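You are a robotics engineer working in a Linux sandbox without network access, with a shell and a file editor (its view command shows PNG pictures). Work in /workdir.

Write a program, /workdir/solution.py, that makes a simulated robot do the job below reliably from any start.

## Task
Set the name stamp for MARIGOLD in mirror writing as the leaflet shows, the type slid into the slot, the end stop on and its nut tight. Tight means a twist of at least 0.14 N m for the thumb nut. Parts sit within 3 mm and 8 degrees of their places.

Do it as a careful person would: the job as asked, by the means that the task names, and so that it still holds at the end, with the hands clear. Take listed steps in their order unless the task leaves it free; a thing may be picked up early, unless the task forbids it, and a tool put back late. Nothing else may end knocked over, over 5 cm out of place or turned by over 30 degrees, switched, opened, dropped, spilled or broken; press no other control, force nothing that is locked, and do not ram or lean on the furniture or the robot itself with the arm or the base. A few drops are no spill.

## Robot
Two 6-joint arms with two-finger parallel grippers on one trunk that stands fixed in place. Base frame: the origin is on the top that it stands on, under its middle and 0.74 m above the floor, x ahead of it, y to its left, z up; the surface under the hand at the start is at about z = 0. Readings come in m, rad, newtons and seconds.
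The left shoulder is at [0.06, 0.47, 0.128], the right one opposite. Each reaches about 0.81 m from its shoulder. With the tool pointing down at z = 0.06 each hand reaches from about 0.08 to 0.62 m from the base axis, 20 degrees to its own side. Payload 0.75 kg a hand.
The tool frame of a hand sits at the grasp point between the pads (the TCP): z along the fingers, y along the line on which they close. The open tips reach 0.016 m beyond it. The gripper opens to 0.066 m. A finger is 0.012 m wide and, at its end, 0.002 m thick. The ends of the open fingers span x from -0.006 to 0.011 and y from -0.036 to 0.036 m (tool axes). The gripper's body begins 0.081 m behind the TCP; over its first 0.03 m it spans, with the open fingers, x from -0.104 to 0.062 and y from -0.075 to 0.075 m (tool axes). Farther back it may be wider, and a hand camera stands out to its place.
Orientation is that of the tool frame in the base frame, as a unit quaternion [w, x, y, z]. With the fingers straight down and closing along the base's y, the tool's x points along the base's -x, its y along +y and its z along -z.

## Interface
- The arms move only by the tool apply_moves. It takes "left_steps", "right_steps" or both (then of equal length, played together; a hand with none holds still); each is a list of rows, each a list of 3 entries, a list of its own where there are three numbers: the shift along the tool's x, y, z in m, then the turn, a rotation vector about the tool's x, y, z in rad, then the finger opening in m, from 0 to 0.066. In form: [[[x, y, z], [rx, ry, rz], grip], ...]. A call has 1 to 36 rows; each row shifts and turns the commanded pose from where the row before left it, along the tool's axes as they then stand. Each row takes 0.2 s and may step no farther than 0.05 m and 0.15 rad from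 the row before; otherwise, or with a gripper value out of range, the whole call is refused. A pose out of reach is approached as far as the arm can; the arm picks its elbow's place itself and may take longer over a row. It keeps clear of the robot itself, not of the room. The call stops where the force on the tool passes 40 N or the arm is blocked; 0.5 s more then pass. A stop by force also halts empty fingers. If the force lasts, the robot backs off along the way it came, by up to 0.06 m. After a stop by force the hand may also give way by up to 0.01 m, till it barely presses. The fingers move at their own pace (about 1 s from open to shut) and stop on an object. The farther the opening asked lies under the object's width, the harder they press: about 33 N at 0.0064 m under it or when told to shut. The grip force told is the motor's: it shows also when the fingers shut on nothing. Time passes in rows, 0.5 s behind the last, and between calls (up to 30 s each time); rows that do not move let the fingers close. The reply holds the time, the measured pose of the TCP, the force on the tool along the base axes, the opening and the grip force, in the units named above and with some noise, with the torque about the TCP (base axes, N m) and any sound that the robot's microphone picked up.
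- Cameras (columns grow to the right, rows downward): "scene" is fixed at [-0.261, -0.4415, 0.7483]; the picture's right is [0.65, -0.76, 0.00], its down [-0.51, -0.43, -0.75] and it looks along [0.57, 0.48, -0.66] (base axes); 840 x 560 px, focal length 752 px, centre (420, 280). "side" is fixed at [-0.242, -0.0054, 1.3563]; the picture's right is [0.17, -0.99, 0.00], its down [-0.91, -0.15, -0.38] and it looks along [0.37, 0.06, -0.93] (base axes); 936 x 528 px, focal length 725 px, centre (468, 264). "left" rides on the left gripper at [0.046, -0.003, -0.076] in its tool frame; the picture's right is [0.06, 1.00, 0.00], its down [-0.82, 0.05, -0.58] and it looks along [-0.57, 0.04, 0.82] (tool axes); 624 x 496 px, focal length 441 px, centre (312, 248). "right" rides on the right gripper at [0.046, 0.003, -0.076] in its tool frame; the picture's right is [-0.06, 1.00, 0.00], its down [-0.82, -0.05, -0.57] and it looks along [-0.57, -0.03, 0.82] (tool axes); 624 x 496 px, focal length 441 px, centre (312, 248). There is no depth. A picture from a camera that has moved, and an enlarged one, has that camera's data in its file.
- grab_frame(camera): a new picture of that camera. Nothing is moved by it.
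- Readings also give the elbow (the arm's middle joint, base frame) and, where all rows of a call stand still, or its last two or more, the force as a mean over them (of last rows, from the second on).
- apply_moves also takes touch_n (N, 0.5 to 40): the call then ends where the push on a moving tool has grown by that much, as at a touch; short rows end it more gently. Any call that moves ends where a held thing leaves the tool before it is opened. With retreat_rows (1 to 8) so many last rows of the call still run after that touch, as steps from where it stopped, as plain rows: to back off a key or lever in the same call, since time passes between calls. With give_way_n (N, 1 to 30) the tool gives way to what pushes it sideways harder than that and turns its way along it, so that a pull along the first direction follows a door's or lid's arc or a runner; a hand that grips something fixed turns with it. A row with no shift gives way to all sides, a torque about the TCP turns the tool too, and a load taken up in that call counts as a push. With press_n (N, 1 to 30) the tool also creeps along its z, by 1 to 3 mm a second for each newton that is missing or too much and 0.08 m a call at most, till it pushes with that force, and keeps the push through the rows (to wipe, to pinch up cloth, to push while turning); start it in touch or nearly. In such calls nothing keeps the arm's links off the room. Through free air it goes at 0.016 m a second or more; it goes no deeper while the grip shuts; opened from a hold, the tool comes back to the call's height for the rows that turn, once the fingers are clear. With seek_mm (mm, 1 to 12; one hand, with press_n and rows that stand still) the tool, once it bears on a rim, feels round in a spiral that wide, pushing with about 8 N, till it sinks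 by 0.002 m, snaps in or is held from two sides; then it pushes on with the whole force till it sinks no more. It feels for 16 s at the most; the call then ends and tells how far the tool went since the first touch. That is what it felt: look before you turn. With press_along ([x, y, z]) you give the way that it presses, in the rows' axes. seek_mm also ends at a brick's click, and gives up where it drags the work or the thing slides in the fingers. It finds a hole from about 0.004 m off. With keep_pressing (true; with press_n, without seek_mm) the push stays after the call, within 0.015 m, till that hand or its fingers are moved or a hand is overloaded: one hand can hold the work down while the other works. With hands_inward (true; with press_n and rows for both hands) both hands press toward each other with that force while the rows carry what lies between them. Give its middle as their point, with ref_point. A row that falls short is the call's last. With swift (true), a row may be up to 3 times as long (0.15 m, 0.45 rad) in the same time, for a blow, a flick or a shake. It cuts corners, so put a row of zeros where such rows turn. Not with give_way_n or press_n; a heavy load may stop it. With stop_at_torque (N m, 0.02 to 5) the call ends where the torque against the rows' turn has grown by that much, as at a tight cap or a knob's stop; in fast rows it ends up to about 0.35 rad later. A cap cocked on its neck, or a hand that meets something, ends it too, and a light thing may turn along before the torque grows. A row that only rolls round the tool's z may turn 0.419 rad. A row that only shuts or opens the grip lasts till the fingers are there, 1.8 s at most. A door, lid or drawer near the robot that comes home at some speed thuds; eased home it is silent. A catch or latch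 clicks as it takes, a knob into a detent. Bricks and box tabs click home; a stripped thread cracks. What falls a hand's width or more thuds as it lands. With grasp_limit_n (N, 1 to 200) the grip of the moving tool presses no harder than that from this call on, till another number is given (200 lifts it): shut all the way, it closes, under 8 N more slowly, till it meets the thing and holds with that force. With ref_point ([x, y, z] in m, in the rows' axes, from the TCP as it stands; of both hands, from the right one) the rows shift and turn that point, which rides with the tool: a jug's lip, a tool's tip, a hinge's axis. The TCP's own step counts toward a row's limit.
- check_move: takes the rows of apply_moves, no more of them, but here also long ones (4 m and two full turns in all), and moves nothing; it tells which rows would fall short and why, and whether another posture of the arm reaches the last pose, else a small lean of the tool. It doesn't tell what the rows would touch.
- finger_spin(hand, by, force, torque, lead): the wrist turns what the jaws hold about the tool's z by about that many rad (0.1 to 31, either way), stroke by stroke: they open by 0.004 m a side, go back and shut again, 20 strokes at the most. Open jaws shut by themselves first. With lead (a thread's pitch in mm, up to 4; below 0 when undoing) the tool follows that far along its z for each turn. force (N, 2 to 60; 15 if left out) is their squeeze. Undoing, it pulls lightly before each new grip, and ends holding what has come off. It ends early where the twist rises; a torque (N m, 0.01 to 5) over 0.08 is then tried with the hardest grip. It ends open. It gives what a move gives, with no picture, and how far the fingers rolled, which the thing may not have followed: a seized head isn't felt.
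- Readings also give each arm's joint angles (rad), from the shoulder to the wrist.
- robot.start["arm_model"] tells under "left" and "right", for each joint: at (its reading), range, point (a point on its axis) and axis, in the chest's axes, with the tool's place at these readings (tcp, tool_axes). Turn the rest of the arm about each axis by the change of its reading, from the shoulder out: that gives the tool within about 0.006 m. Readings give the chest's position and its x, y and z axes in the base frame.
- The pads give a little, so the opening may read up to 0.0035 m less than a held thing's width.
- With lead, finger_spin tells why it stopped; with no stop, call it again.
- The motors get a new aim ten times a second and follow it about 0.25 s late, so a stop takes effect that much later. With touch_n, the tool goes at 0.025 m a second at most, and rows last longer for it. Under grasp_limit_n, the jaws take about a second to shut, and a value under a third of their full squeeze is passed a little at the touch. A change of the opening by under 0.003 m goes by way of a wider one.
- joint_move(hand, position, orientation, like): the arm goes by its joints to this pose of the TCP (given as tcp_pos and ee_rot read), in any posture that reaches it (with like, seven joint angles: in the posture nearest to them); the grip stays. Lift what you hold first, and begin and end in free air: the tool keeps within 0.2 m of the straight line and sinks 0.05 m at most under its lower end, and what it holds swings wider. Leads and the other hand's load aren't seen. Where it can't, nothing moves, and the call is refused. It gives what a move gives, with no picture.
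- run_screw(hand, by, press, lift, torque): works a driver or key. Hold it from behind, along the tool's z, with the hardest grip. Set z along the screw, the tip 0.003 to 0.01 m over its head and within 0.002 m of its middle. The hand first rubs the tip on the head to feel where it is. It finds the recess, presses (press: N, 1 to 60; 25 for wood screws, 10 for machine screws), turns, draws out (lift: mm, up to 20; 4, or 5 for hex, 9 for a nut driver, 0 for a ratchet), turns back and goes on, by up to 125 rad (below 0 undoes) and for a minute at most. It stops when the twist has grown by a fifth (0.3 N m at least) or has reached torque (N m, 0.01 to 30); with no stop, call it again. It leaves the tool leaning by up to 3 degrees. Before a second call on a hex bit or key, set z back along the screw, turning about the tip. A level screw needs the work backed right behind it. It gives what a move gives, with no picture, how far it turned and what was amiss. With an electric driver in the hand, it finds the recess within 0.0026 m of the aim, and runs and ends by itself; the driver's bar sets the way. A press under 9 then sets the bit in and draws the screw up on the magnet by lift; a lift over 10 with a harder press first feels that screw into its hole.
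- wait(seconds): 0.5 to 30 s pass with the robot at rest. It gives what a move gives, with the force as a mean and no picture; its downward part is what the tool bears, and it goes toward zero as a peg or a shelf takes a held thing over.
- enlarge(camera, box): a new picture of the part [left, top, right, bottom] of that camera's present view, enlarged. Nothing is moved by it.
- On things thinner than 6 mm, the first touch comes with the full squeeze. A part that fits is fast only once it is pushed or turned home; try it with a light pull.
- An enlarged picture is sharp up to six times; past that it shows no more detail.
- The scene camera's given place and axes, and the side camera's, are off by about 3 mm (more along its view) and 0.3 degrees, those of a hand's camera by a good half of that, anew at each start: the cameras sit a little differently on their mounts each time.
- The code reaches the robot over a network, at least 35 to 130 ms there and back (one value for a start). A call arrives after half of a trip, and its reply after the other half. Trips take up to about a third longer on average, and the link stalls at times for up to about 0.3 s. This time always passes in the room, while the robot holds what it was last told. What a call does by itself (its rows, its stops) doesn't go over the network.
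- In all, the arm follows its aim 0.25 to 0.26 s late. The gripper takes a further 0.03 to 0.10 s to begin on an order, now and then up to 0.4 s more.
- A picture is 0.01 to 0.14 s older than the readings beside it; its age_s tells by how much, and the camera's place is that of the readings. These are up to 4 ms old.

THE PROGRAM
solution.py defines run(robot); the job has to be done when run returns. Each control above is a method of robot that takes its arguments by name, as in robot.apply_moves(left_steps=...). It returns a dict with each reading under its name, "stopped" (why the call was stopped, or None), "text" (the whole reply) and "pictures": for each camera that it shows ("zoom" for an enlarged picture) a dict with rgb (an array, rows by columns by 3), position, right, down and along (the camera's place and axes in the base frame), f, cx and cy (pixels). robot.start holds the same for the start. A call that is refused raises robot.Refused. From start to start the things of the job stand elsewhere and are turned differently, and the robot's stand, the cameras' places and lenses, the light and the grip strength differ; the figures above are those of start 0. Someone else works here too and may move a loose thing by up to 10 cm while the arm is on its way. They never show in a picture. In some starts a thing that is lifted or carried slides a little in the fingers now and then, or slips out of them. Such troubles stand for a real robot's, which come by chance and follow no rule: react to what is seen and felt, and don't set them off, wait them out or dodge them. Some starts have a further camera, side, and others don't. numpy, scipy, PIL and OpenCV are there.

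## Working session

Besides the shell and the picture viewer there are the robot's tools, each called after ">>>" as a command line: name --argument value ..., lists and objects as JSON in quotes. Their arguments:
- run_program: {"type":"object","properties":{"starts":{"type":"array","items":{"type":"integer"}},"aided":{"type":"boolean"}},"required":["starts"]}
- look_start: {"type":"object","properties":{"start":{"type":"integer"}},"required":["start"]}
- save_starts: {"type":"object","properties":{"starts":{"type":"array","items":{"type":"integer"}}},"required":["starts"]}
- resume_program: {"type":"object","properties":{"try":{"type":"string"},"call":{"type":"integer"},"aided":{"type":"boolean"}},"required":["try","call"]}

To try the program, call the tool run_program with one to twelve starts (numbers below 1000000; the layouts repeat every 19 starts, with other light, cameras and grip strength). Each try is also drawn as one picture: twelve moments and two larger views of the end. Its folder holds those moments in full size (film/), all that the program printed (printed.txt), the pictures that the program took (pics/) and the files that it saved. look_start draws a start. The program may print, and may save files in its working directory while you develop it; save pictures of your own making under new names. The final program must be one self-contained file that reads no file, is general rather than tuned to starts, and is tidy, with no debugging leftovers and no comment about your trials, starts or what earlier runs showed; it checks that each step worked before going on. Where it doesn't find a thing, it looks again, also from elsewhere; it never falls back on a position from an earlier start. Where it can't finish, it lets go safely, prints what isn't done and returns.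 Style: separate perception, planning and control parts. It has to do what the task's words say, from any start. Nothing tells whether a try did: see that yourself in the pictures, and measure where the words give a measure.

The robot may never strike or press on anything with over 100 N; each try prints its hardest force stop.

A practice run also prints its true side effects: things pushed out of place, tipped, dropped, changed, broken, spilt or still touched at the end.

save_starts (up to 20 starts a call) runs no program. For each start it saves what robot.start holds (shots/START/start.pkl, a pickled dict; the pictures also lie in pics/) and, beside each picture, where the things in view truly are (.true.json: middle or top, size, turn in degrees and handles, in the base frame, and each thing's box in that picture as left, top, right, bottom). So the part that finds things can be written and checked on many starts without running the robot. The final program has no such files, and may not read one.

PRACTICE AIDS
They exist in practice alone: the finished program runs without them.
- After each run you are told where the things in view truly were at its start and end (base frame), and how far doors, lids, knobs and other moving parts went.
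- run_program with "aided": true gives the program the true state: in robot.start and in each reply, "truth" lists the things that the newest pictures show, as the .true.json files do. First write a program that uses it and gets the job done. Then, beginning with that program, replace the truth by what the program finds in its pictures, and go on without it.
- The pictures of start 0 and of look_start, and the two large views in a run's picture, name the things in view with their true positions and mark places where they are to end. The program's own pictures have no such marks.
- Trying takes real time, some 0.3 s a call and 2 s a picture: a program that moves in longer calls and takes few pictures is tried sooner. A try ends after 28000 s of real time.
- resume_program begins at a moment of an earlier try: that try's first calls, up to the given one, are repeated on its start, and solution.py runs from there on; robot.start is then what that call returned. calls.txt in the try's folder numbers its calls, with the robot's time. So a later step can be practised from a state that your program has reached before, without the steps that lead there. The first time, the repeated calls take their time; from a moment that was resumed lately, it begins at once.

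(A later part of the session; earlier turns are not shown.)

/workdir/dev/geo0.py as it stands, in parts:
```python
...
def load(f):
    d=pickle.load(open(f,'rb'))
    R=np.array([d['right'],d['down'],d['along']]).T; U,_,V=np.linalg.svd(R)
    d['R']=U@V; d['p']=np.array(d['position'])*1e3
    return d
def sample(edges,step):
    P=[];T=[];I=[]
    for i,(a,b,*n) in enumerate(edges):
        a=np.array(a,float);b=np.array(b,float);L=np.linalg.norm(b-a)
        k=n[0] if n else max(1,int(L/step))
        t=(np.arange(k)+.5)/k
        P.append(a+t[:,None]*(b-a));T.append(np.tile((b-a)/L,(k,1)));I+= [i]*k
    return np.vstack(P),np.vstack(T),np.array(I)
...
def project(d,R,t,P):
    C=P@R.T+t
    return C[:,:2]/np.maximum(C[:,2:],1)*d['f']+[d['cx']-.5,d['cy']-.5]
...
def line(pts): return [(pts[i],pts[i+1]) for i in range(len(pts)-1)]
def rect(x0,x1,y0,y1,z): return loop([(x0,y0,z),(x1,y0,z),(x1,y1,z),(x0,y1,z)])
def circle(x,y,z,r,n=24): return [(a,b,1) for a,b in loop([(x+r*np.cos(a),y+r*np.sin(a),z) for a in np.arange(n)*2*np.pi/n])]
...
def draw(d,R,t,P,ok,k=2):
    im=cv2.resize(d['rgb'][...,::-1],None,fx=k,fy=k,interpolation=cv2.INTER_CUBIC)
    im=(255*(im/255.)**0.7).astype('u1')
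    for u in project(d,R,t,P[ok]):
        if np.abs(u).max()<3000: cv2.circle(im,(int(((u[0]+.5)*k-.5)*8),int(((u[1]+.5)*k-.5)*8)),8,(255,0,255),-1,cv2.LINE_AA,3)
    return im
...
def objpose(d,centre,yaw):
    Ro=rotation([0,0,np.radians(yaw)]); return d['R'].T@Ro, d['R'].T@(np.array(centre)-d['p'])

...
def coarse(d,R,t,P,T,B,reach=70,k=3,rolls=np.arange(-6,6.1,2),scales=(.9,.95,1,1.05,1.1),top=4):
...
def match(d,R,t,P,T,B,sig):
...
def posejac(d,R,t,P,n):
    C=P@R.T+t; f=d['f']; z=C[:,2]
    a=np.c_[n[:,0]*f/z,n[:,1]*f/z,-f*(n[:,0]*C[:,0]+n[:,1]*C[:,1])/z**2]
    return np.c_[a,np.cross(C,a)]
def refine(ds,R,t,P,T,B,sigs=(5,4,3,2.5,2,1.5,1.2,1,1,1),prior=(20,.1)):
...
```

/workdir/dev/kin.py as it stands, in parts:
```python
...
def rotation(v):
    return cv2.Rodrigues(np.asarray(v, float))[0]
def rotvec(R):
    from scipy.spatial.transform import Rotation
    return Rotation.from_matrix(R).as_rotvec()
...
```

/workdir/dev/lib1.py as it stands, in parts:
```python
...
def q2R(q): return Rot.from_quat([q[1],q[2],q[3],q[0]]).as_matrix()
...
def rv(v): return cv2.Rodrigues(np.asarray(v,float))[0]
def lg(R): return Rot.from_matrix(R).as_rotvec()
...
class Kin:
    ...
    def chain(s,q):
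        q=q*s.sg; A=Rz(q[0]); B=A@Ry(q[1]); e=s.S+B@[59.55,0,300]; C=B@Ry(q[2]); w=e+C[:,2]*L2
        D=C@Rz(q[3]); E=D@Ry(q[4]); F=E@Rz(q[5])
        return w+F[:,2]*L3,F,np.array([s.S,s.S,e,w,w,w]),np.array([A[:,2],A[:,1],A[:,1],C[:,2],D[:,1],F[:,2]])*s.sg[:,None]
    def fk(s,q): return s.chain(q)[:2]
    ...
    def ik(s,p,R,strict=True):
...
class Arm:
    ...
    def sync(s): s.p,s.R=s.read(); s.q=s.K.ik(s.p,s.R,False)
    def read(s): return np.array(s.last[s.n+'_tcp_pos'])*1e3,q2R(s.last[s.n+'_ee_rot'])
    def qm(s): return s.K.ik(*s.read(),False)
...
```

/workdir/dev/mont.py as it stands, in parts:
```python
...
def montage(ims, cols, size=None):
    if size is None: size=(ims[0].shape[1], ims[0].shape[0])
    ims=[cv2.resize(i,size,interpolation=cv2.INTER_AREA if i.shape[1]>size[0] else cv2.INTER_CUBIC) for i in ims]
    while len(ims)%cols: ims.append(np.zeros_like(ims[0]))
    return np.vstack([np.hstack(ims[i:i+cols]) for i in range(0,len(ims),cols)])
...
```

View /workdir/start0/pics/000_scene.png

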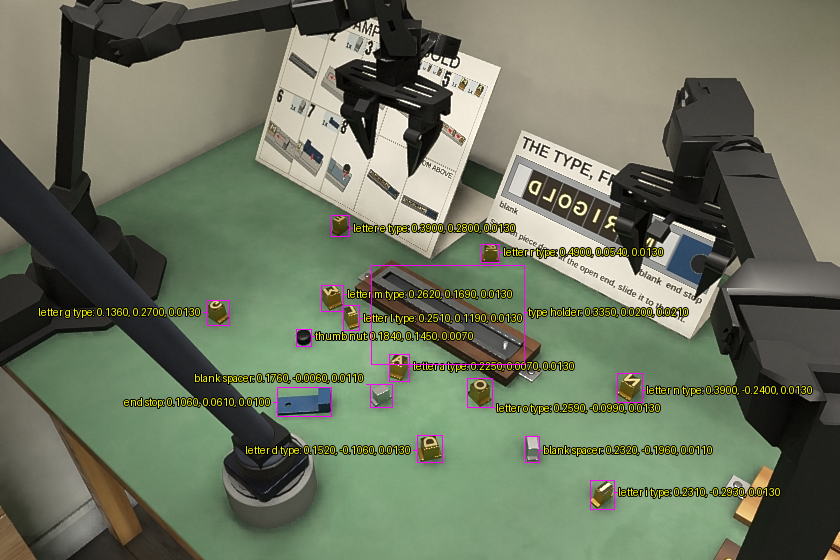

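```bash
cd /workdir; cat dev/mont.py; ls runs/004_start0 runs/005_start0 runs/005_start17 | head -300 | tr '\n' ' '; python3 dev/mont.py tmp/a.png 4 480 runs/004_start0/letter_*z.png runs/004_start0/blank*z.png
```

```text
import sys, numpy as np, cv2
def montage(ims, cols, size=None):
    if size is None: size=(ims[0].shape[1], ims[0].shape[0])
    ims=[cv2.resize(i,size,interpolation=cv2.INTER_AREA if i.shape[1]>size[0] else cv2.INTER_CUBIC) for i in ims]
    while len(ims)%cols: ims.append(np.zeros_like(ims[0]))
    return np.vstack([np.hstack(ims[i:i+cols]) for i in range(0,len(ims),cols)])
if __name__=='__main__':
    out=sys.argv[1]; cols=int(sys.argv[2]); w=int(sys.argv[3])
    ims=[cv2.imread(f) for f in sys.argv[4:]]
    h=int(w*ims[0].shape[0]/ims[0].shape[1])
    ims=[cv2.resize(i,(w,h),interpolation=cv2.INTER_AREA) for i in ims]
    for i,f in zip(ims,sys.argv[4:]):
        cv2.putText(i,f[-28:],(3,14),cv2.FONT_HERSHEY_SIMPLEX,0.45,(0,255,255),1)
    cv2.imwrite(out,montage(ims,cols))
runs/004_start0: blank_spacer2_a.pkl blank_spacer2_a.png blank_spacer2_az.pkl blank_spacer2_az.png blank_spacer2_b.pkl blank_spacer2_b.png blank_spacer2_bz.pkl blank_spacer2_bz.png calls.txt film film.png h1.pkl h1.png h1z.pkl h1z.png h2.pkl h2.png h2z.pkl h2z.png h3.pkl h3.png h3z.pkl h3z.png h4.pkl h4.png h4z.pkl h4z.png h5.pkl h5.png h5z.pkl h5z.png h6.pkl h6.png h6z.pkl h6z.png h7.pkl h7.png h7z.pkl h7z.png h8.pkl h8.png h8z.pkl h8z.png letter_a_type_a.pkl letter_a_type_a.png letter_a_type_az.pkl letter_a_type_az.png letter_a_type_b.pkl letter_a_type_b.png letter_a_type_bz.pkl letter_a_type_bz.png letter_d_type_a.pkl letter_d_type_a.png letter_d_type_az.pkl letter_d_type_az.png letter_d_type_b.pkl letter_d_type_b.png letter_d_type_bz.pkl letter_d_type_bz.png letter_e_type_a.pkl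 letter_e_type_a.png letter_e_type_az.pkl letter_e_type_az.png letter_e_type_b.pkl letter_e_type_b.png letter_e_type_bz.pkl letter_e_type_bz.png letter_g_type_a.pkl letter_g_type_a.png letter_g_type_az.pkl letter_g_type_az.png letter_g_type_b.pkl letter_g_type_b.png letter_g_type_bz.pkl letter_g_type_bz.png letter_i_type_a.pkl letter_i_type_a.png letter_i_type_az.pkl letter_i_type_az.png letter_i_type_b.pkl letter_i_type_b.png letter_i_type_bz.pkl letter_i_type_bz.png letter_l_type_a.pkl letter_l_type_a.png letter_l_type_az.pkl letter_l_type_az.png letter_l_type_b.pkl letter_l_type_b.png letter_l_type_bz.pkl letter_l_type_bz.png letter_m_type_a.pkl letter_m_type_a.png letter_m_type_az.pkl letter_m_type_az.png letter_m_type_b.pkl letter_m_type_b.png letter_m_type_bz.pkl letter_m_type_bz.png letter_n_type_a.pkl letter_n_type_a.png letter_n_type_az.pkl letter_n_type_az.png letter_n_type_b.pkl letter_n_type_b.png letter_n_type_bz.pkl letter_n_type_bz.png letter_o_type_a.pkl letter_o_type_a.png letter_o_type_az.pkl letter_o_type_az.png letter_o_type_b.pkl letter_o_type_b.png letter_o_type_bz.pkl letter_o_type_bz.png letter_r_type_a.pkl letter_r_type_a.png letter_r_type_az.pkl letter_r_type_az.png pics printed.txt scene.pkl scene.png scene_h.pkl scene_h.png scene_h1.pkl scene_h1.png scene_h2.pkl scene_h2.png side.pkl side.png side_h.pkl side_h.png side_h1.pkl side_h1.png side_h2.pkl side_h2.png solution.py stop_a.pkl stop_a.png stop_az.pkl stop_az.png stop_b.pkl stop_b.png stop_bz.pkl stop_bz.png thumb_nut_a.pkl thumb_nut_a.png thumb_nut_az.pkl thumb_nut_az.png thumb_nut_b.pkl thumb_nut_b.png thumb_nut_bz.pkl thumb_nut_bz.png  runs/005_start0: calls.txt film film.png left00.pkl left00.png left01.pkl left01.png left02.pkl left02.png left03.pkl left03.png left04.pkl left04.png left05.pkl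 left05.png left06.pkl left06.png left07.pkl left07.png left08.pkl left08.png left09.pkl left09.png left10.pkl left10.png left11.pkl left11.png left12.pkl left12.png left13.pkl left13.png left14.pkl left14.png left15.pkl left15.png left16.pkl left16.png left17.pkl left17.png left18.pkl left18.png left19.pkl left19.png left20.pkl left20.png left21.pkl left21.png left22.pkl left22.png left23.pkl left23.png left24.pkl left24.png left25.pkl left25.png letter_e_type_a.pkl letter_e_type_a.png letter_e_type_az.pkl letter_e_type_az.png letter_e_type_b.pkl letter_e_type_b.png letter_e_type_bz.pkl letter_e_type_bz.png letter_g_type_a.pkl letter_g_type_a.png letter_g_type_az.pkl letter_g_type_az.png letter_g_type_b.pkl letter_g_type_b.png letter_g_type_bz.pkl letter_g_type_bz.png letter_l_type_a.pkl letter_l_type_a.png letter_l_type_az.pkl letter_l_type_az.png letter_l_type_b.pkl letter_l_type_b.png letter_l_type_bz.pkl letter_l_type_bz.png letter_m_type_a.pkl letter_m_type_a.png letter_m_type_az.pkl letter_m_type_az.png letter_m_type_b.pkl letter_m_type_b.png letter_m_type_bz.pkl letter_m_type_bz.png letter_r_type_a.pkl letter_r_type_a.png letter_r_type_az.pkl letter_r_type_az.png log.pkl pics printed.txt right00.pkl right00.png right01.pkl right01.png right02.pkl right02.png right03.pkl right03.png right04.pkl right04.png right05.pkl right05.png right06.pkl right06.png right07.pkl right07.png right08.pkl right08.png right09.pkl right09.png right10.pkl right10.png right11.pkl right11.png right12.pkl right12.png right13.pkl right13.png right14.pkl right14.png right15.pkl right15.png right16.pkl right16.png right17.pkl right17.png right18.pkl right18.png right19.pkl right19.png right20.pkl right20.png right21.pkl right21.png right22.pkl right22.png right23.pkl right23.png right24.pkl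 
```

View /workdir/tmp/a.png

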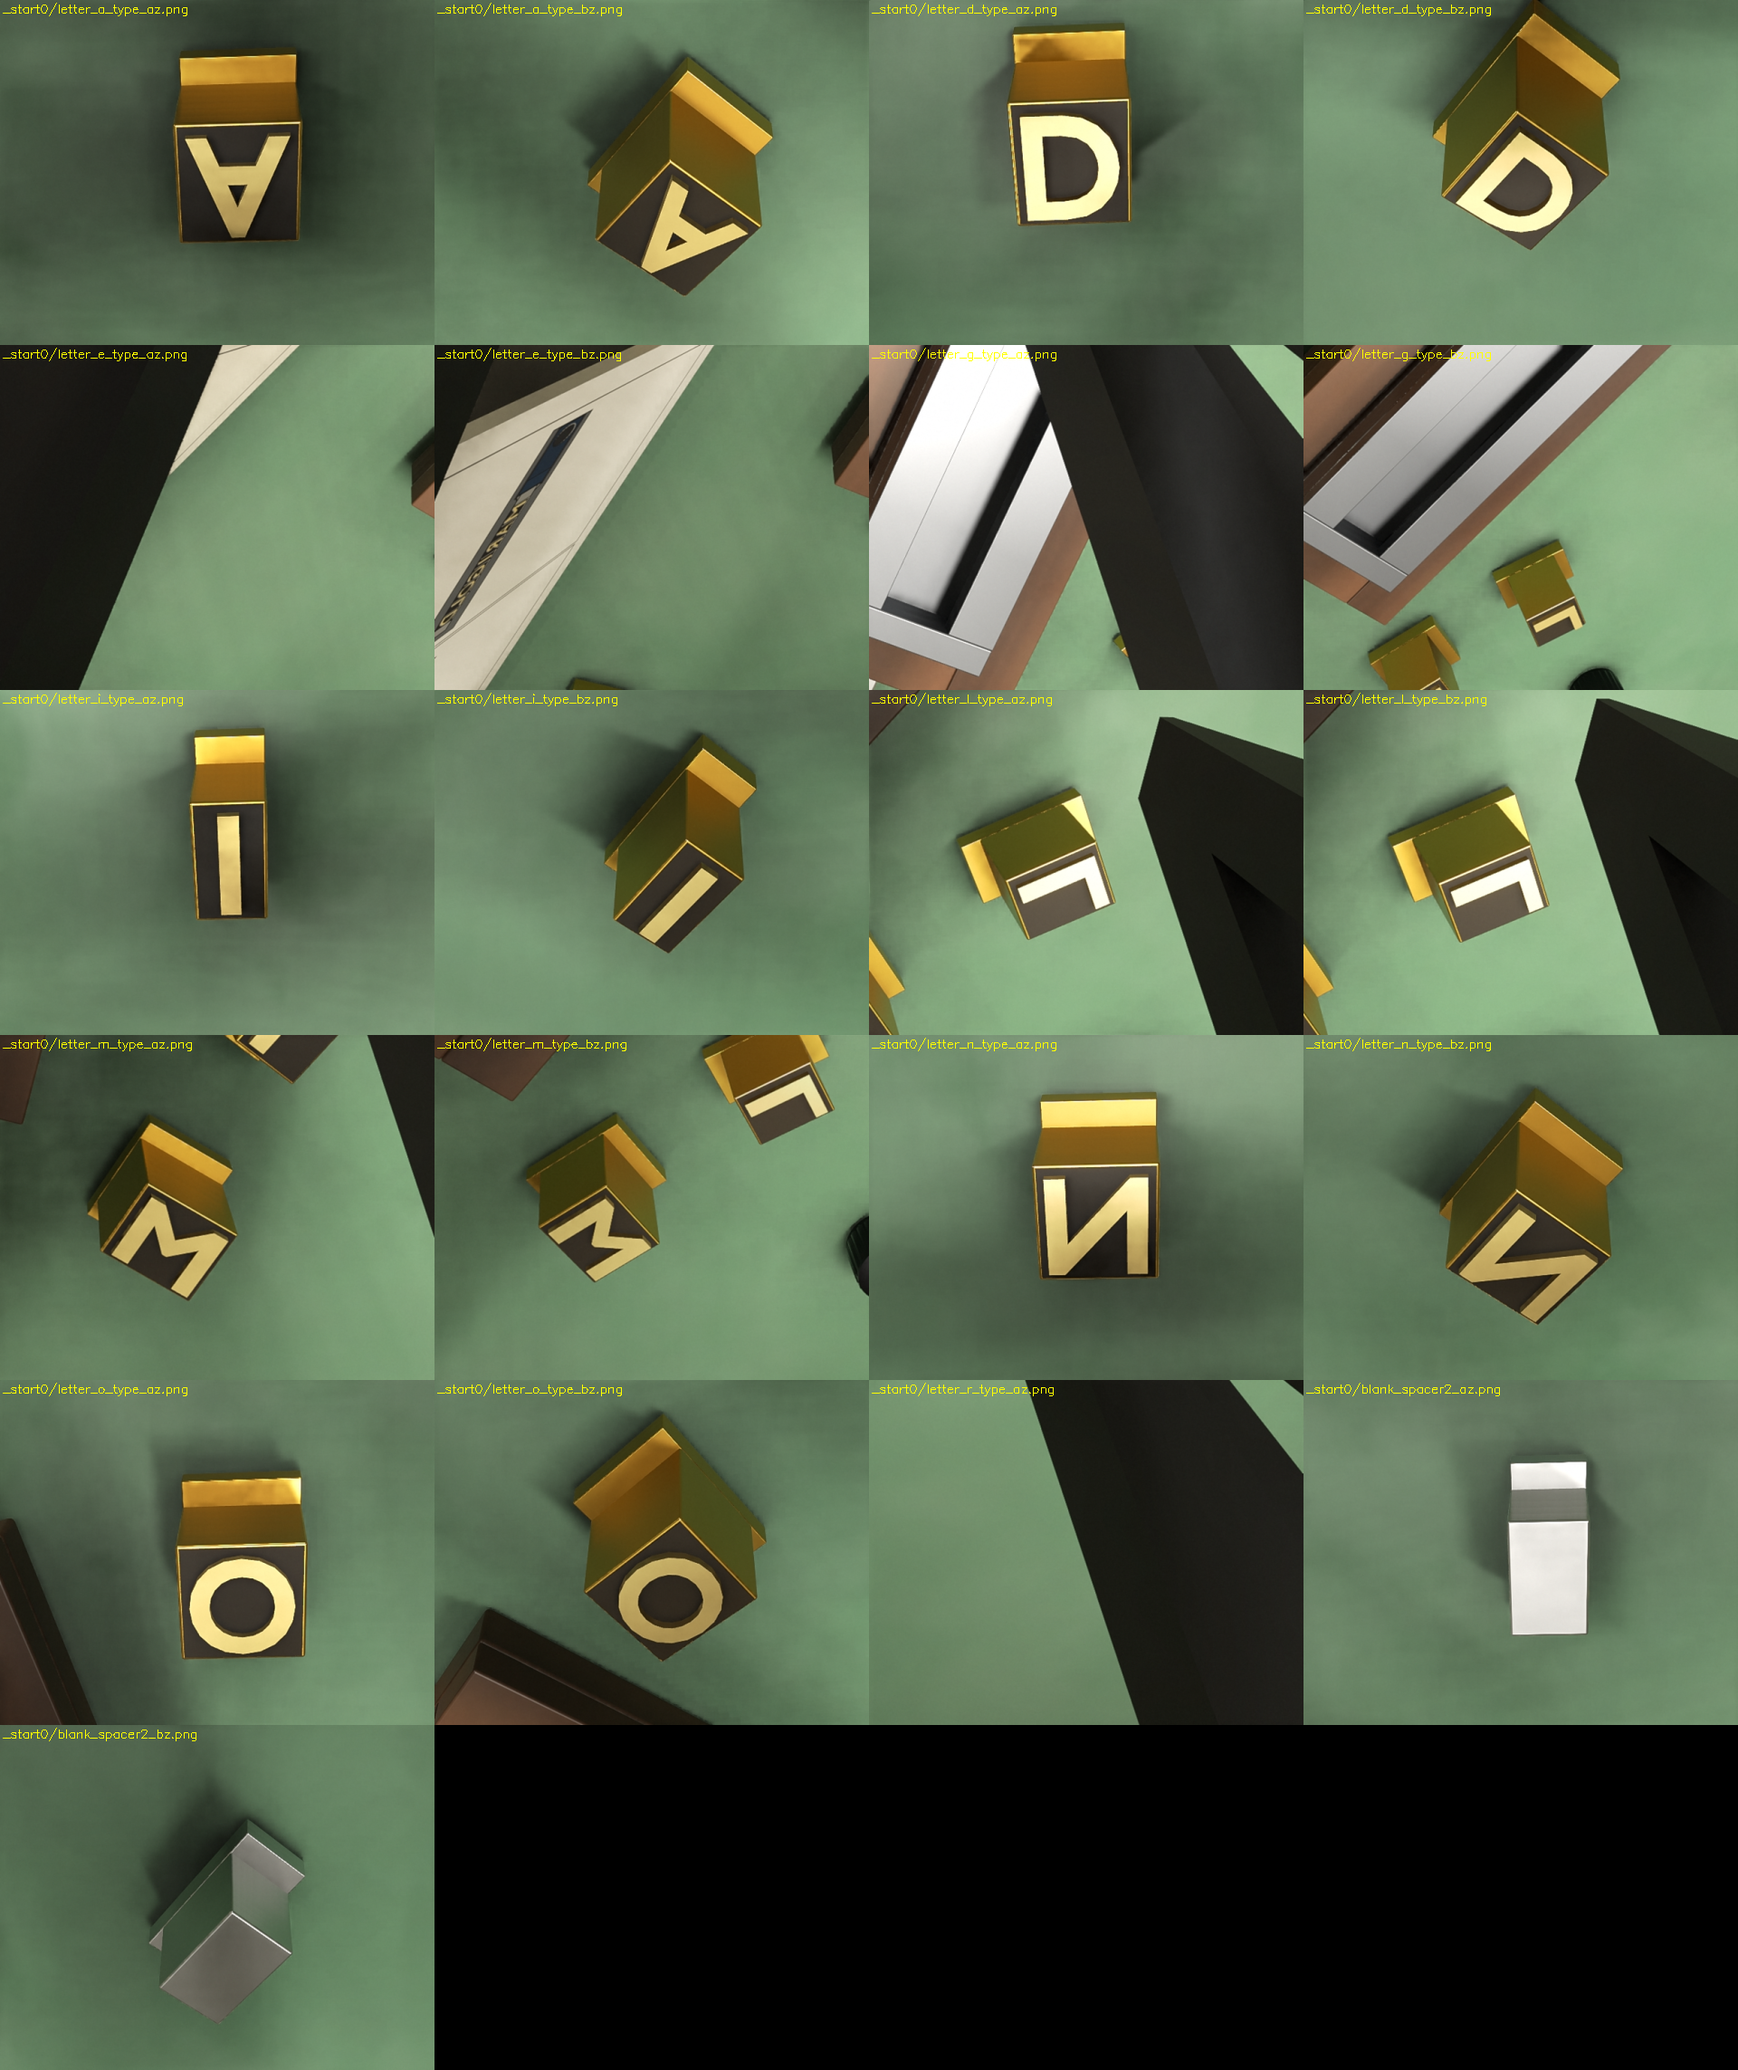

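```bash
cd /workdir; python3 dev/mont.py tmp/a.png 4 440 runs/005_start17/stop_*z.png runs/005_start0/thumb_nut_?z.png runs/005_start17/letter_r_type_az.png runs/005_start0/letter_g_type_az.png runs/006_start0/own*.png runs/004_start0/h1.png  runs/004_start0/h{1,3,5,7}z.png
```

```text
(no output)
```

View /workdir/tmp/a.png

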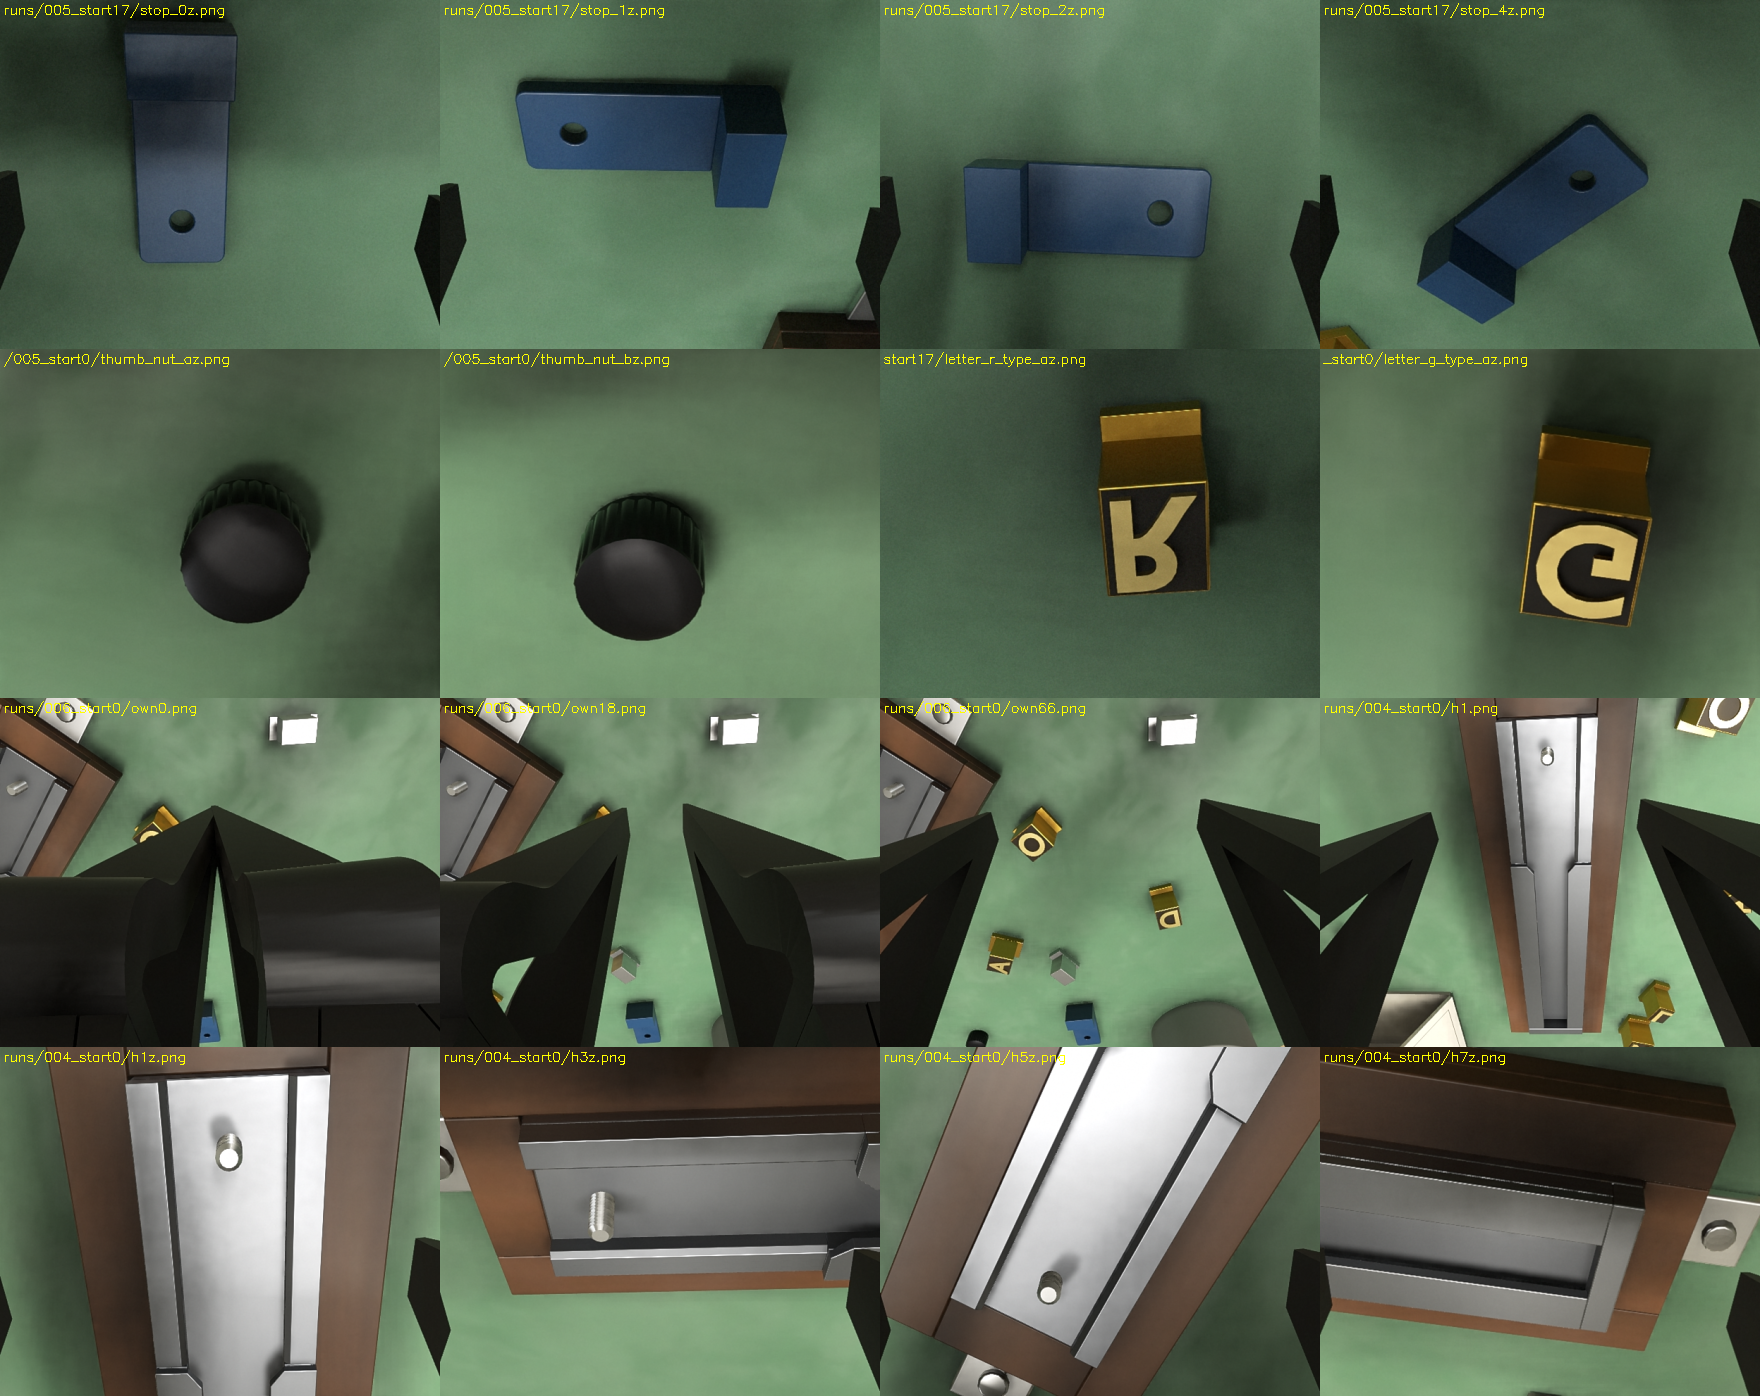

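```bash
cd /workdir; cat tmp/t4.py; python3 - <<'E'
import pickle
d=pickle.load(open('runs/004_start0/letter_a_type_az.pkl','rb'))
print({k:v for k,v in d.items() if k not in('rgb','reading','truth')})
import json
for t in json.load(open('shots/0/pics/000_scene.true.json')) if False else d['reading']['truth'][:4]: print(t)
E
ls shots/0 shots/0/pics; cat runs/005_start17/printed.txt | tail -5 | cut -c1-250
```

```text
import sys,time,glob; sys.path.insert(0,'dev')
from geo0 import *; from mont import montage
np.set_printoptions(precision=1,suppress=True,linewidth=200)
for l in pickle.load(open('runs/005_start0/log.pkl','rb')):
    if l['reading']['stopped']: print(l['reading']['left_elbow'],l['reading']['left_joint angles'],l['reading']['left_wrist_force'])
G.update({'wl': 135, 'ww': 40, 'wz': 17.6, 'zf': 20, 'zw': 25.4, 'zl': 28.6, 'ul': 46.2, 'vi': 13.45, 'vl': 9.5, 'c': 1.5, 'cz': 1.5, 'lv': 3.5, 'lu': 4.8, 'ue': -110.3, 'tw': 11.5, 'tl': 156.5, 'tz': 3.3, 'pv': 22.4, 'us': 103.1, 'zs': 31.6, 'rs': 2.1})
E,B=holder(G); P,T,I=sample(E,2); Pc,Tc,_=sample(E,6)
sets=[]
for run in('005_start0','005_start17'):
  for f in sorted(glob.glob(f'runs/{run}/left??.pkl')+glob.glob(f'runs/{run}/right??.pkl')):
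    d=load(f); R0,t0=objpose(d,(335,20,0),-90)
    best=max((refine([d],R,t,P,T,B) for _,R,t in coarse(d,R0,t0,Pc,Tc,B,top=3)),key=lambda r:r[2])
    sets.append([[d],best[0],best[1],f])
keys=list(G)
def fixed(E,ref): return [(e[0],e[1],k) for e,k in zip(E,ref)]
for sig in(1.2,1.2,1,1,1,1,1,1):
    E,B=holder(G); P,T,I=sample(E,2); cnt=np.bincount(I); dP=[]
    for k in keys:
        g2=dict(G); g2[k]+=0.01; dP.append((sample(fixed(holder(g2)[0],cnt),2)[0]-P)/0.01)
    dP=np.array(dP); nk=len(keys); N=nk+6*len(sets); H=np.eye(N)*1e-2; H[:nk,:nk]+=np.eye(nk)*3; b=np.zeros(N)
    for i,(ds,R,t,f) in enumerate(sets):
        for d in ds:
            ok,uv,n,e,w=match(d,R,t,P,T,B,sig); Jp=posejac(d,R,t,P[ok],n)
            J=np.c_[np.einsum('kni,ni->nk',dP[:,ok]@R.T,Jp[:,:3]),Jp]; ix=np.r_[:nk,nk+6*i:nk+6*i+6]
            H[np.ix_(ix,ix)]+=J.T@(J*w[:,None]); b[ix]+=J.T@(w*e)
    x=np.linalg.solve(H,b)*1.5
    for j,k in enumerate(keys): G[k]+=x[j]
    for i,s in enumerate(sets):
        y=x[nk+6*i:nk+6*i+6]; Q=rotation(y[3:]); s[1]=Q@s[1]; s[2]=Q@s[2]+y[:3]
print({k:round(float(v),2) for k,v in G.items()})
out=[]
for ds,R,t,f in sets:
    d=ds[0]; R,t,sc,H=refine(ds,R,t,P,T,B,(1,1,1),prior=(1e3,10))
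    Ro=rotation([0,0,-np.pi/2]); Rc=Ro@R.T; pc=np.array([335,20,0])-Rc@t
    out.append(dict(f=f,Rc=Rc,pc=pc,R0=d['R'],p0=d['p'],sc=sc,H=H,reading=d['reading'],cam=d['cam'],qc=d['qc']))
    if len(out)%4==0: print(f[-18:],round(sc,2),pc-d['p'],np.degrees(rotvec(Rc@d['R'].T)))
print(sorted(round(o['sc'],2) for o in out)[:10])
pickle.dump(out,open('tmp/calib.pkl','wb'))
{'position': array([ 0.177 , -0.008 ,  0.1572]), 'right': array([-0.2558,  0.9668, -0.0062]), 'down': array([0.785 , 0.2115, 0.5822]), 'along': array([ 0.5642,  0.1441, -0.813 ]), 'f': 1323.8, 'cx': 285.0, 'cy': 639.5, 'age_s': 0.023, 'tag': 'letter_a_type_az', 'cam': 'right'}
{'name': 'blank spacer', 'centre': [0.176, -0.006, 0.011], 'size': [0.012, 0.026, 0.021], 'yaw': -104.0, 'tilt': 0, 'foot_top_z': [0.0, 0.021]}
{'name': 'letter d type', 'centre': [0.152, -0.106, 0.013], 'size': [0.017, 0.026, 0.026], 'yaw': -126.0, 'tilt': 0, 'foot_top_z': [0.0, 0.026]}
{'name': 'letter l type', 'centre': [0.251, 0.119, 0.013], 'size': [0.014, 0.026, 0.026], 'yaw': -24.0, 'tilt': 0, 'foot_top_z': [0.0, 0.026]}
{'name': 'letter o type', 'centre': [0.259, -0.099, 0.013], 'size': [0.019, 0.026, 0.026], 'yaw': 166.0, 'tilt': 0, 'foot_top_z': [0.0, 0.026]}
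shots/0:
pics
start.pkl

shots/0/pics:
000_left.json
000_left.png
000_left.true.json
000_right.json
000_right.png
000_right.true.json
000_scene.json
000_scene.png
000_scene.true.json
000_side.json
000_side.png
000_side.true.json
stop_1 l t=362.6 cmd=[233.7 289.5  80.7] err=[ 1.6 -1.3  2.8] rot=[-0.5 -0.3 -0.2] dq=[ -4.   -3.7  -5.6   7.4   2.7 -11.8] F=[0.7, 0.0, 3.5] op=0.0659 gf=0.0 
stop_2 l t=371.9 cmd=[236.2 241.8  93.5] err=[1.5 0.7 2.9] rot=[-0.6 -0.6  0.2] dq=[ -5.2 -13.2   3.4  -0.3  -5.5  -1.8] F=[1.3, -0.7, 2.7] op=0.0659 gf=0.1 
cannot stop_3
stop_4 l t=377.9 cmd=[206.2 211.9  80.7] err=[ 1.1 -1.4  1.9] rot=[-0.6 -0.4 -0.2] dq=[ 0.7 -6.4 -0.1 -5.4 -5.7  1.6] F=[-0.4, -1.3, 2.9] op=0.0659 gf=0.1 
letter_r_type_a l t=386.0 cmd=[332.2 251.1  76.1] err=[ 0.3 -1.4  1.9] rot=[-0.5 -0.4 -0.5] dq=[ 1.2 -5.5 -0.   2.6 -4.2 -8.6] F=[0.2, -0.7, 3.9] op=0.0659 gf=0.1 
```

```bash
cd /workdir; cat > tmp/g1.py <<'E'
import sys,time,glob; sys.path.insert(0,'dev')
from lib1 import Kin,q2R,lg,rv,Rot
from geo0 import *; from mont import montage
from scipy.optimize import least_squares
np.set_printoptions(precision=2,suppress=True,linewidth=200)
D=pickle.load(open('tmp/calib.pkl','rb'))
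def grav(K,q):
    p,R,pts,ax=K.chain(q); g=np.array([0,0,-1.])
    ms=[(0.8,(pts[1]+pts[2])/2,1),(0.7,(pts[2]+pts[3])/2,3),(0.9,pts[3]+R[:,2]*80,5)]
    return np.array([sum(m*9.81*ax[j]@np.cross(c-pts[j],g) for m,c,k in ms if j<=k) for j in range(6)])/1e3
CAL={}
for run in('start0','start17'):
  for side in('right','left'):
    K=Kin(side); S=[d for d in D if run+'/' in d['f'] and d['cam']==side]; Ms=[]
    for d in S:
        r=d['reading']; p=np.array(r[side+'_tcp_pos'])*1e3; R=q2R(r[side+'_ee_rot']); Ms.append((R.T@d['R0'],R.T@(d['p0']-p)))
    MR=Rot.from_matrix([m[0] for m in Ms]).mean().as_matrix(); Mt=np.mean([m[1] for m in Ms],0)
    def campose(d,x,K=K,MR=MR,Mt=Mt):
        if 'q' not in d:
            R=d['R0']@MR.T; d['q']=K.ik(d['p0']-R@Mt,R,False); d['tau']=grav(K,d['q'])
        p,R=K.fk(d['q']+x[:6]+x[12:18]*d['tau']); return R@MR@rv(x[9:12]),p+R@(Mt+x[6:9]*1e3)
    S=[d for d in S[1:] if d['sc']>0.55]
    def res(x):
        out=[]
        for d in S:
            Rc,pc=campose(d,x); out.append(np.r_[(d['pc']+d['Rc'][:,2]*180)-(pc+Rc[:,2]*180),lg(d['Rc']@Rc.T)*200])
        return np.r_[np.ravel(out),x[6:9]/0.002,x[9:12]/0.003,x[12:18]/0.02,x[:6]/0.05]
    x=least_squares(res,np.zeros(18),loss='soft_l1').x; CAL[run,side]=(campose,x); print(run,side,x*1e3)
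out=[]
for f in sorted(glob.glob('runs/004_start0/letter_[adino]_*z.pkl')+glob.glob('runs/004_start0/blank*z.pkl')+glob.glob('runs/005_start0/letter*z.pkl')+glob.glob('runs/005_start0/thumb*z.pkl')+glob.glob('runs/005_start17/[sl]*z.pkl')):
    d=load(f); d['R0'],d['p0']=d['R'],d['p']; cp,x=CAL['start17' if 'start17' in f else 'start0',d['cam']]
    d['R'],d['p']=cp(d,x); d['file']=f
    st=pickle.load(open('shots/%d/start.pkl'%(17 if 'start17' in f else 0),'rb'))
    import json
    T=json.load(open('shots/%d/pics/000_side.true.json'%(17 if 'start17' in f else 0)))
    T=T if isinstance(T,list) else list(T.values())[0]
    tag=d['tag']; nm=' '.join(tag.split('_')[:-1]).replace('2','').replace('stop','end stop')
    c=[t for t in T if t['name']==nm]; 
    if not c: print('none',f); continue
    t=c[-1]; d['name']=nm; d['c']=np.array(t['centre'])*1e3*[1,1,0]; d['yaw']=t['yaw']; d['size']=np.array(t['size'])*1e3
    out.append({k:v for k,v in d.items() if k not in('reading','truth')})
pickle.dump(out,open('tmp/close.pkl','wb')); print([(d['name'],d['tag']) for d in out])
E
python3 tmp/g1.py; head -c 600 shots/0/pics/000_side.true.json
```

```text
start0 right [  7.55  22.83  -6.49 -35.15   8.35  -2.52   0.54   1.23  -0.48   0.39   0.02  -0.13  -0.    -1.28  -0.66 -13.24   4.11   0.  ]
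start0 left [-12.59 -25.66  25.97  41.3   -6.53  37.93   0.24   0.61   2.15   3.54  -0.5   -0.56   0.     1.47  -2.09  19.61   4.86   0.  ]
start17 right [ -4.32 -18.32  13.5   17.62 -13.55 -20.7   -1.02   0.17   0.2    1.56   2.99   1.55   0.     0.9    0.69   5.22  -3.96   0.  ]
start17 left [  0.24 -31.64  28.26  35.57 -43.24 -54.83   1.03  -0.34   1.42   1.3    2.38   1.75   0.     2.07  -1.46  23.73  -2.46   0.  ]
{"time_s": 0.0, "things": [{"name": "blank spacer", "centre": [0.176, -0.006, 0.011], "size": [0.012, 0.026, 0.021], "yaw": -104.0, "tilt": 0, "foot_top_z": [0.0, 0.021], "box": [499, 325, 509, 340]}, {"name": "letter d type", "centre": [0.152, -0.106, 0.013], "size": [0.017, 0.026, 0.026], "yaw": -126.0, "tilt": 0, "foot_top_z": [0.0, 0.026], "box": [546, 344, 561, 361]}, {"name": "letter l type", "centre": [0.251, 0.119, 0.013], "size": [0.014, 0.026, 0.026], "yaw": -24.0, "tilt": 0, "foot_top_z": [0.0, 0.026], "box": [440, 279, 454, 294]}, {"name": "letter o type", "centre": [0.259, -0.099,Traceback (most recent call last):
  File "/workdir/tmp/g1.py", line 38, in <module>
    c=[t for t in T if t['name']==nm];
                  ^
TypeError: 'float' object is not iterable
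```

```bash
cd /workdir; sed -i "s/T=T if isinstance(T,list) else list(T.values())\[0\]/T=T['things']/" tmp/g1.py; python3 tmp/g1.py | tail -1
cat > tmp/g2.py <<'E'
import sys,time,glob; sys.path.insert(0,'dev')
from geo0 import *; from mont import montage
np.set_printoptions(precision=2,suppress=True,linewidth=200)
C=pickle.load(open('tmp/close.pkl','rb'))
def boxe(lo,hi):
    return rect(lo[0],hi[0],lo[1],hi[1],lo[2])+rect(lo[0],hi[0],lo[1],hi[1],hi[2])+[((x,y,lo[2]),(x,y,hi[2])) for x in(lo[0],hi[0]) for y in(lo[1],hi[1])]
def model(d,g):
    n=d['name']; w=d['size'][0]/2
    if n=='thumb nut':
        return circle(0,0,g['nh'],g['nr'],32)+circle(0,0,0,g['nr2'],32),[((-8,-5,0),(8,5,14)),((-5,-8,0),(5,8,14)),((-7,-7,0),(7,7,14))]
    if n=='end stop':
        B=[((-34,-13,0),(g['se'],13,g['sp'])),((g['s0'],-g['sv'],0),(g['s1'],g['sv'],g['sh']))]
        E=boxe(*B[1])+circle(g['hx'],0,g['sp'],g['hr'],16)
        for z in(0,g['sp']): E+=[((g['s1'],s*13,z),(g['se']-3,s*13,z)) for s in(1,-1)]+[((g['se'],-10,z),(g['se'],10,z))]
        return E,B
    h=g['h'] if 'letter' in n else g['hb']; w=w+g['dw']
    B=[((-w,-13,0),(w,13,g['fh'])),((-w,-g['bv'],0),(w,g['bv'],h))]
    b=g['bv']; f=g['fh']
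    E=rect(-w,w,-b,b,h)+rect(-w,w,-13,13,0)
    for s in(1,-1):
        E+=line([(-w,s*b,f),(-w,s*13,f),(w,s*13,f),(w,s*b,f),(-w,s*b,f)])
        for q in(1,-1): E+=[((q*w,s*b,f),(q*w,s*b,h)),((q*w,s*13,0),(q*w,s*13,f))]
    return E,B
G=dict(h=25,hb=21,dw=0,fh=4.5,bv=9,nh=14,nr=10,nr2=10,se=34,sp=4,s0=-34,s1=-20,sv=13,sh=19,hx=21.5,hr=3.4)
keys=list(G); sets=[]
for d in C:
    R0,t0=objpose(d,d['c'],d['yaw']); E,B=model(d,G); P,T,I=sample(E,1)
    best=max((refine([d],R,t,P,T,B,prior=(5,.03)) for _,R,t in coarse(d,R0,t0,P,T,B,reach=50,rolls=[-2,0,2],scales=(1,),top=3)),key=lambda r:r[2])
    sets.append([d,best[0],best[1],R0,t0])
def fixed(E,ref): return [(e[0],e[1],k) for e,k in zip(E,ref)]
for sig in [5,5,4,4,3,3,3,2,2,2,2,1.5,1.5,1.5,1.5,1.5,1.5]:
    nk=len(keys); N=nk+6*len(sets); H=np.eye(N)*1e-2; H[:nk,:nk]+=np.eye(nk)*3; b=np.zeros(N)
    for i,(d,R,t,R0,t0) in enumerate(sets):
        E,B=model(d,G); P,T,I=sample(E,.7); cnt=np.bincount(I); dP=[]
        for k in keys:
            g2=dict(G); g2[k]+=0.01; dP.append((sample(fixed(model(d,g2)[0],cnt),2)[0]-P)/0.01)
        dP=np.array(dP)
        ok,uv,n,e,w=match(d,R,t,P,T,B,sig); Jp=posejac(d,R,t,P[ok],n)
        J=np.c_[np.einsum('kni,ni->nk',dP[:,ok]@R.T,Jp[:,:3]),Jp]; ix=np.r_[:nk,nk+6*i:nk+6*i+6]
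        H[np.ix_(ix,ix)]+=J.T@(J*w[:,None]); b[ix]+=J.T@(w*e)
        # keep upright and on the table
        up=R0[:,2]; ix=np.r_[nk+6*i:nk+6*i+6]
        A=np.r_[up,np.cross(t,up)][None]*20; H[np.ix_(ix,ix)]+=A.T@A; b[ix]+=A[0]*20*(up@(t0-t))
        for a in(R0[:,0],R0[:,1]):
            A=np.r_[0,0,0,np.cross(R[:,2],a)][None]*3000; H[np.ix_(ix,ix)]+=A.T@A; b[ix]+=A[0]*3000*(-(a@R[:,2]))
    x=np.linalg.solve(H,b)*1.3
    for j,k in enumerate(keys): G[k]+=x[j]
    for i,s in enumerate(sets):
        y=x[nk+6*i:nk+6*i+6]; Q=rotation(y[3:]); s[1]=Q@s[1]; s[2]=Q@s[2]+y[:3]
print({k:round(float(v),2) for k,v in G.items()})
ims=[];orth=[]
for d,R,t,R0,t0 in sets:
    E,B=model(d,G); P,T,I=sample(E,.7); ok,uv,n,e,w=match(d,R,t,P,T,B,1.5)
    print(d['tag'],round(w.mean(),2),R0.T@(t-t0),np.degrees(rotvec(R0.T@R)))
    ims.append(draw(d,R,t,P,ok,1))
    if 'letter' in d['name']:
        gx,gy=np.meshgrid(np.arange(-12,12,1/16)+1/32,-np.arange(-11,11,1/16)-1/32); uv=project(d,R,t,np.c_[gx.ravel(),gy.ravel(),np.full(gx.size,26)]).reshape(*gx.shape,2).astype('f4')
        o=cv2.remap(d['rgb'][...,::-1].copy(),uv[...,0],uv[...,1],cv2.INTER_LINEAR); orth.append((d['name'],o))
cv2.imwrite('tmp/a.png',montage(ims,6,(312,248))); pickle.dump(orth,open('tmp/orth.pkl','wb'))
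for n,o in orth:
    o[::32,:]//=2; o[:,::32]//=2
cv2.imwrite('tmp/b.png',montage([o for n,o in orth],5))
E
python3 tmp/g2.py
```

```text
[('blank spacer', 'blank_spacer2_az'), ('blank spacer', 'blank_spacer2_bz'), ('letter a type', 'letter_a_type_az'), ('letter a type', 'letter_a_type_bz'), ('letter d type', 'letter_d_type_az'), ('letter d type', 'letter_d_type_bz'), ('letter i type', 'letter_i_type_az'), ('letter i type', 'letter_i_type_bz'), ('letter n type', 'letter_n_type_az'), ('letter n type', 'letter_n_type_bz'), ('letter o type', 'letter_o_type_az'), ('letter o type', 'letter_o_type_bz'), ('letter e type', 'letter_e_type_az'), ('letter e type', 'letter_e_type_bz'), ('letter g type', 'letter_g_type_az'), ('letter g type', 'letter_g_type_bz'), ('letter l type', 'letter_l_type_az'), ('letter l type', 'letter_l_type_bz'), ('letter m type', 'letter_m_type_az'), ('letter m type', 'letter_m_type_bz'), ('letter r type', 'letter_r_type_az'), ('thumb nut', 'thumb_nut_az'), ('thumb nut', 'thumb_nut_bz'), ('letter r type', 'letter_r_type_az'), ('end stop', 'stop_0z'), ('end stop', 'stop_1z'), ('end stop', 'stop_2z'), ('end stop', 'stop_4z')]
{'h': 23.14, 'hb': 20.04, 'dw': -0.12, 'fh': 4.29, 'bv': 8.83, 'nh': 11.88, 'nr': 9.97, 'nr2': 9.71, 'se': 34.27, 'sp': 3.92, 's0': -32.46, 's1': -17.83, 'sv': 12.81, 'sh': 18.23, 'hx': 20.55, 'hr': 3.79}
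blank_spacer2_az 0.75 [-0.09  0.4  -0.06] [ 0.   -0.    0.38]
blank_spacer2_bz 0.8 [ 0.02 -0.26 -0.03] [-0.01 -0.02 -0.03]
letter_a_type_az 0.87 [-0.85 -0.01 -0.02] [-0.01  0.    0.09]
letter_a_type_bz 0.91 [-1.8   0.01  0.08] [-0.02 -0.02  0.28]
letter_d_type_az 0.86 [-0.88 -1.73 -0.03] [-0.02  0.   -0.09]
letter_d_type_bz 0.92 [-1.08 -2.41  0.05] [-0.03 -0.    0.02]
letter_i_type_az 0.86 [-0.22  0.11 -0.01] [0.01 0.02 0.66]
letter_i_type_bz 0.79 [0.33 0.43 0.17] [0.02 0.04 0.56]
letter_n_type_az 0.64 [ 1.69  0.21 -0.05] [0.01 0.01 0.01]
letter_n_type_bz 0.61 [ 1.65 -0.39 -0.1 ] [ 0.   -0.01  0.14]
letter_o_type_az 0.86 [ 0.15 -0.61 -0.14] [-0.02 -0.    0.07]
letter_o_type_bz 0.83 [ 0.41 -0.8  -0.07] [ 0.01 -0.03  0.16]
letter_e_type_az 0.87 [ 0.34 -1.57 -0.02] [ 0.01 -0.01  0.5 ]
letter_e_type_bz 0.86 [ 0.67 -1.68 -0.16] [0.01 0.   0.07]
letter_g_type_az 0.75 [-0.18 -1.14  0.  ] [ 0.01 -0.02  0.31]
letter_g_type_bz 0.74 [-0.27 -1.11 -0.11] [ 0.01 -0.02  0.19]
letter_l_type_az 0.82 [-0.96  0.58 -0.01] [-0.    0.01 -0.25]
letter_l_type_bz 0.85 [-1.2   0.75  0.05] [-0.    0.02 -0.41]
letter_m_type_az 0.84 [ 1.17 -0.05 -0.07] [-0.   -0.   -0.47]
letter_m_type_bz 0.88 [ 1.08  0.06 -0.11] [-0.   -0.   -0.33]
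letter_r_type_az 0.86 [0.59 0.34 0.01] [-0.    0.   -0.39]
thumb_nut_az 0.79 [0.85 1.53 0.01] [-0.    0.    1.07]
thumb_nut_bz 0.89 [ 1.35  1.09 -0.01] [ 0.    0.   -0.44]
letter_r_type_az 0.88 [ 0.39 -0.03 -0.02] [-0.   -0.01 -0.15]
stop_0z 0.87 [-1.9  -1.37 -0.11] [ 0.   -0.   -0.35]
stop_1z 0.82 [-0.7  -1.29 -0.24] [-0.03  0.01 -0.42]
stop_2z 0.87 [-2.26 -0.75 -0.02] [ 0.01 -0.   -0.36]
stop_4z 0.84 [-3.41 -2.37  0.02] [ 0.03  0.01 -0.71]
```

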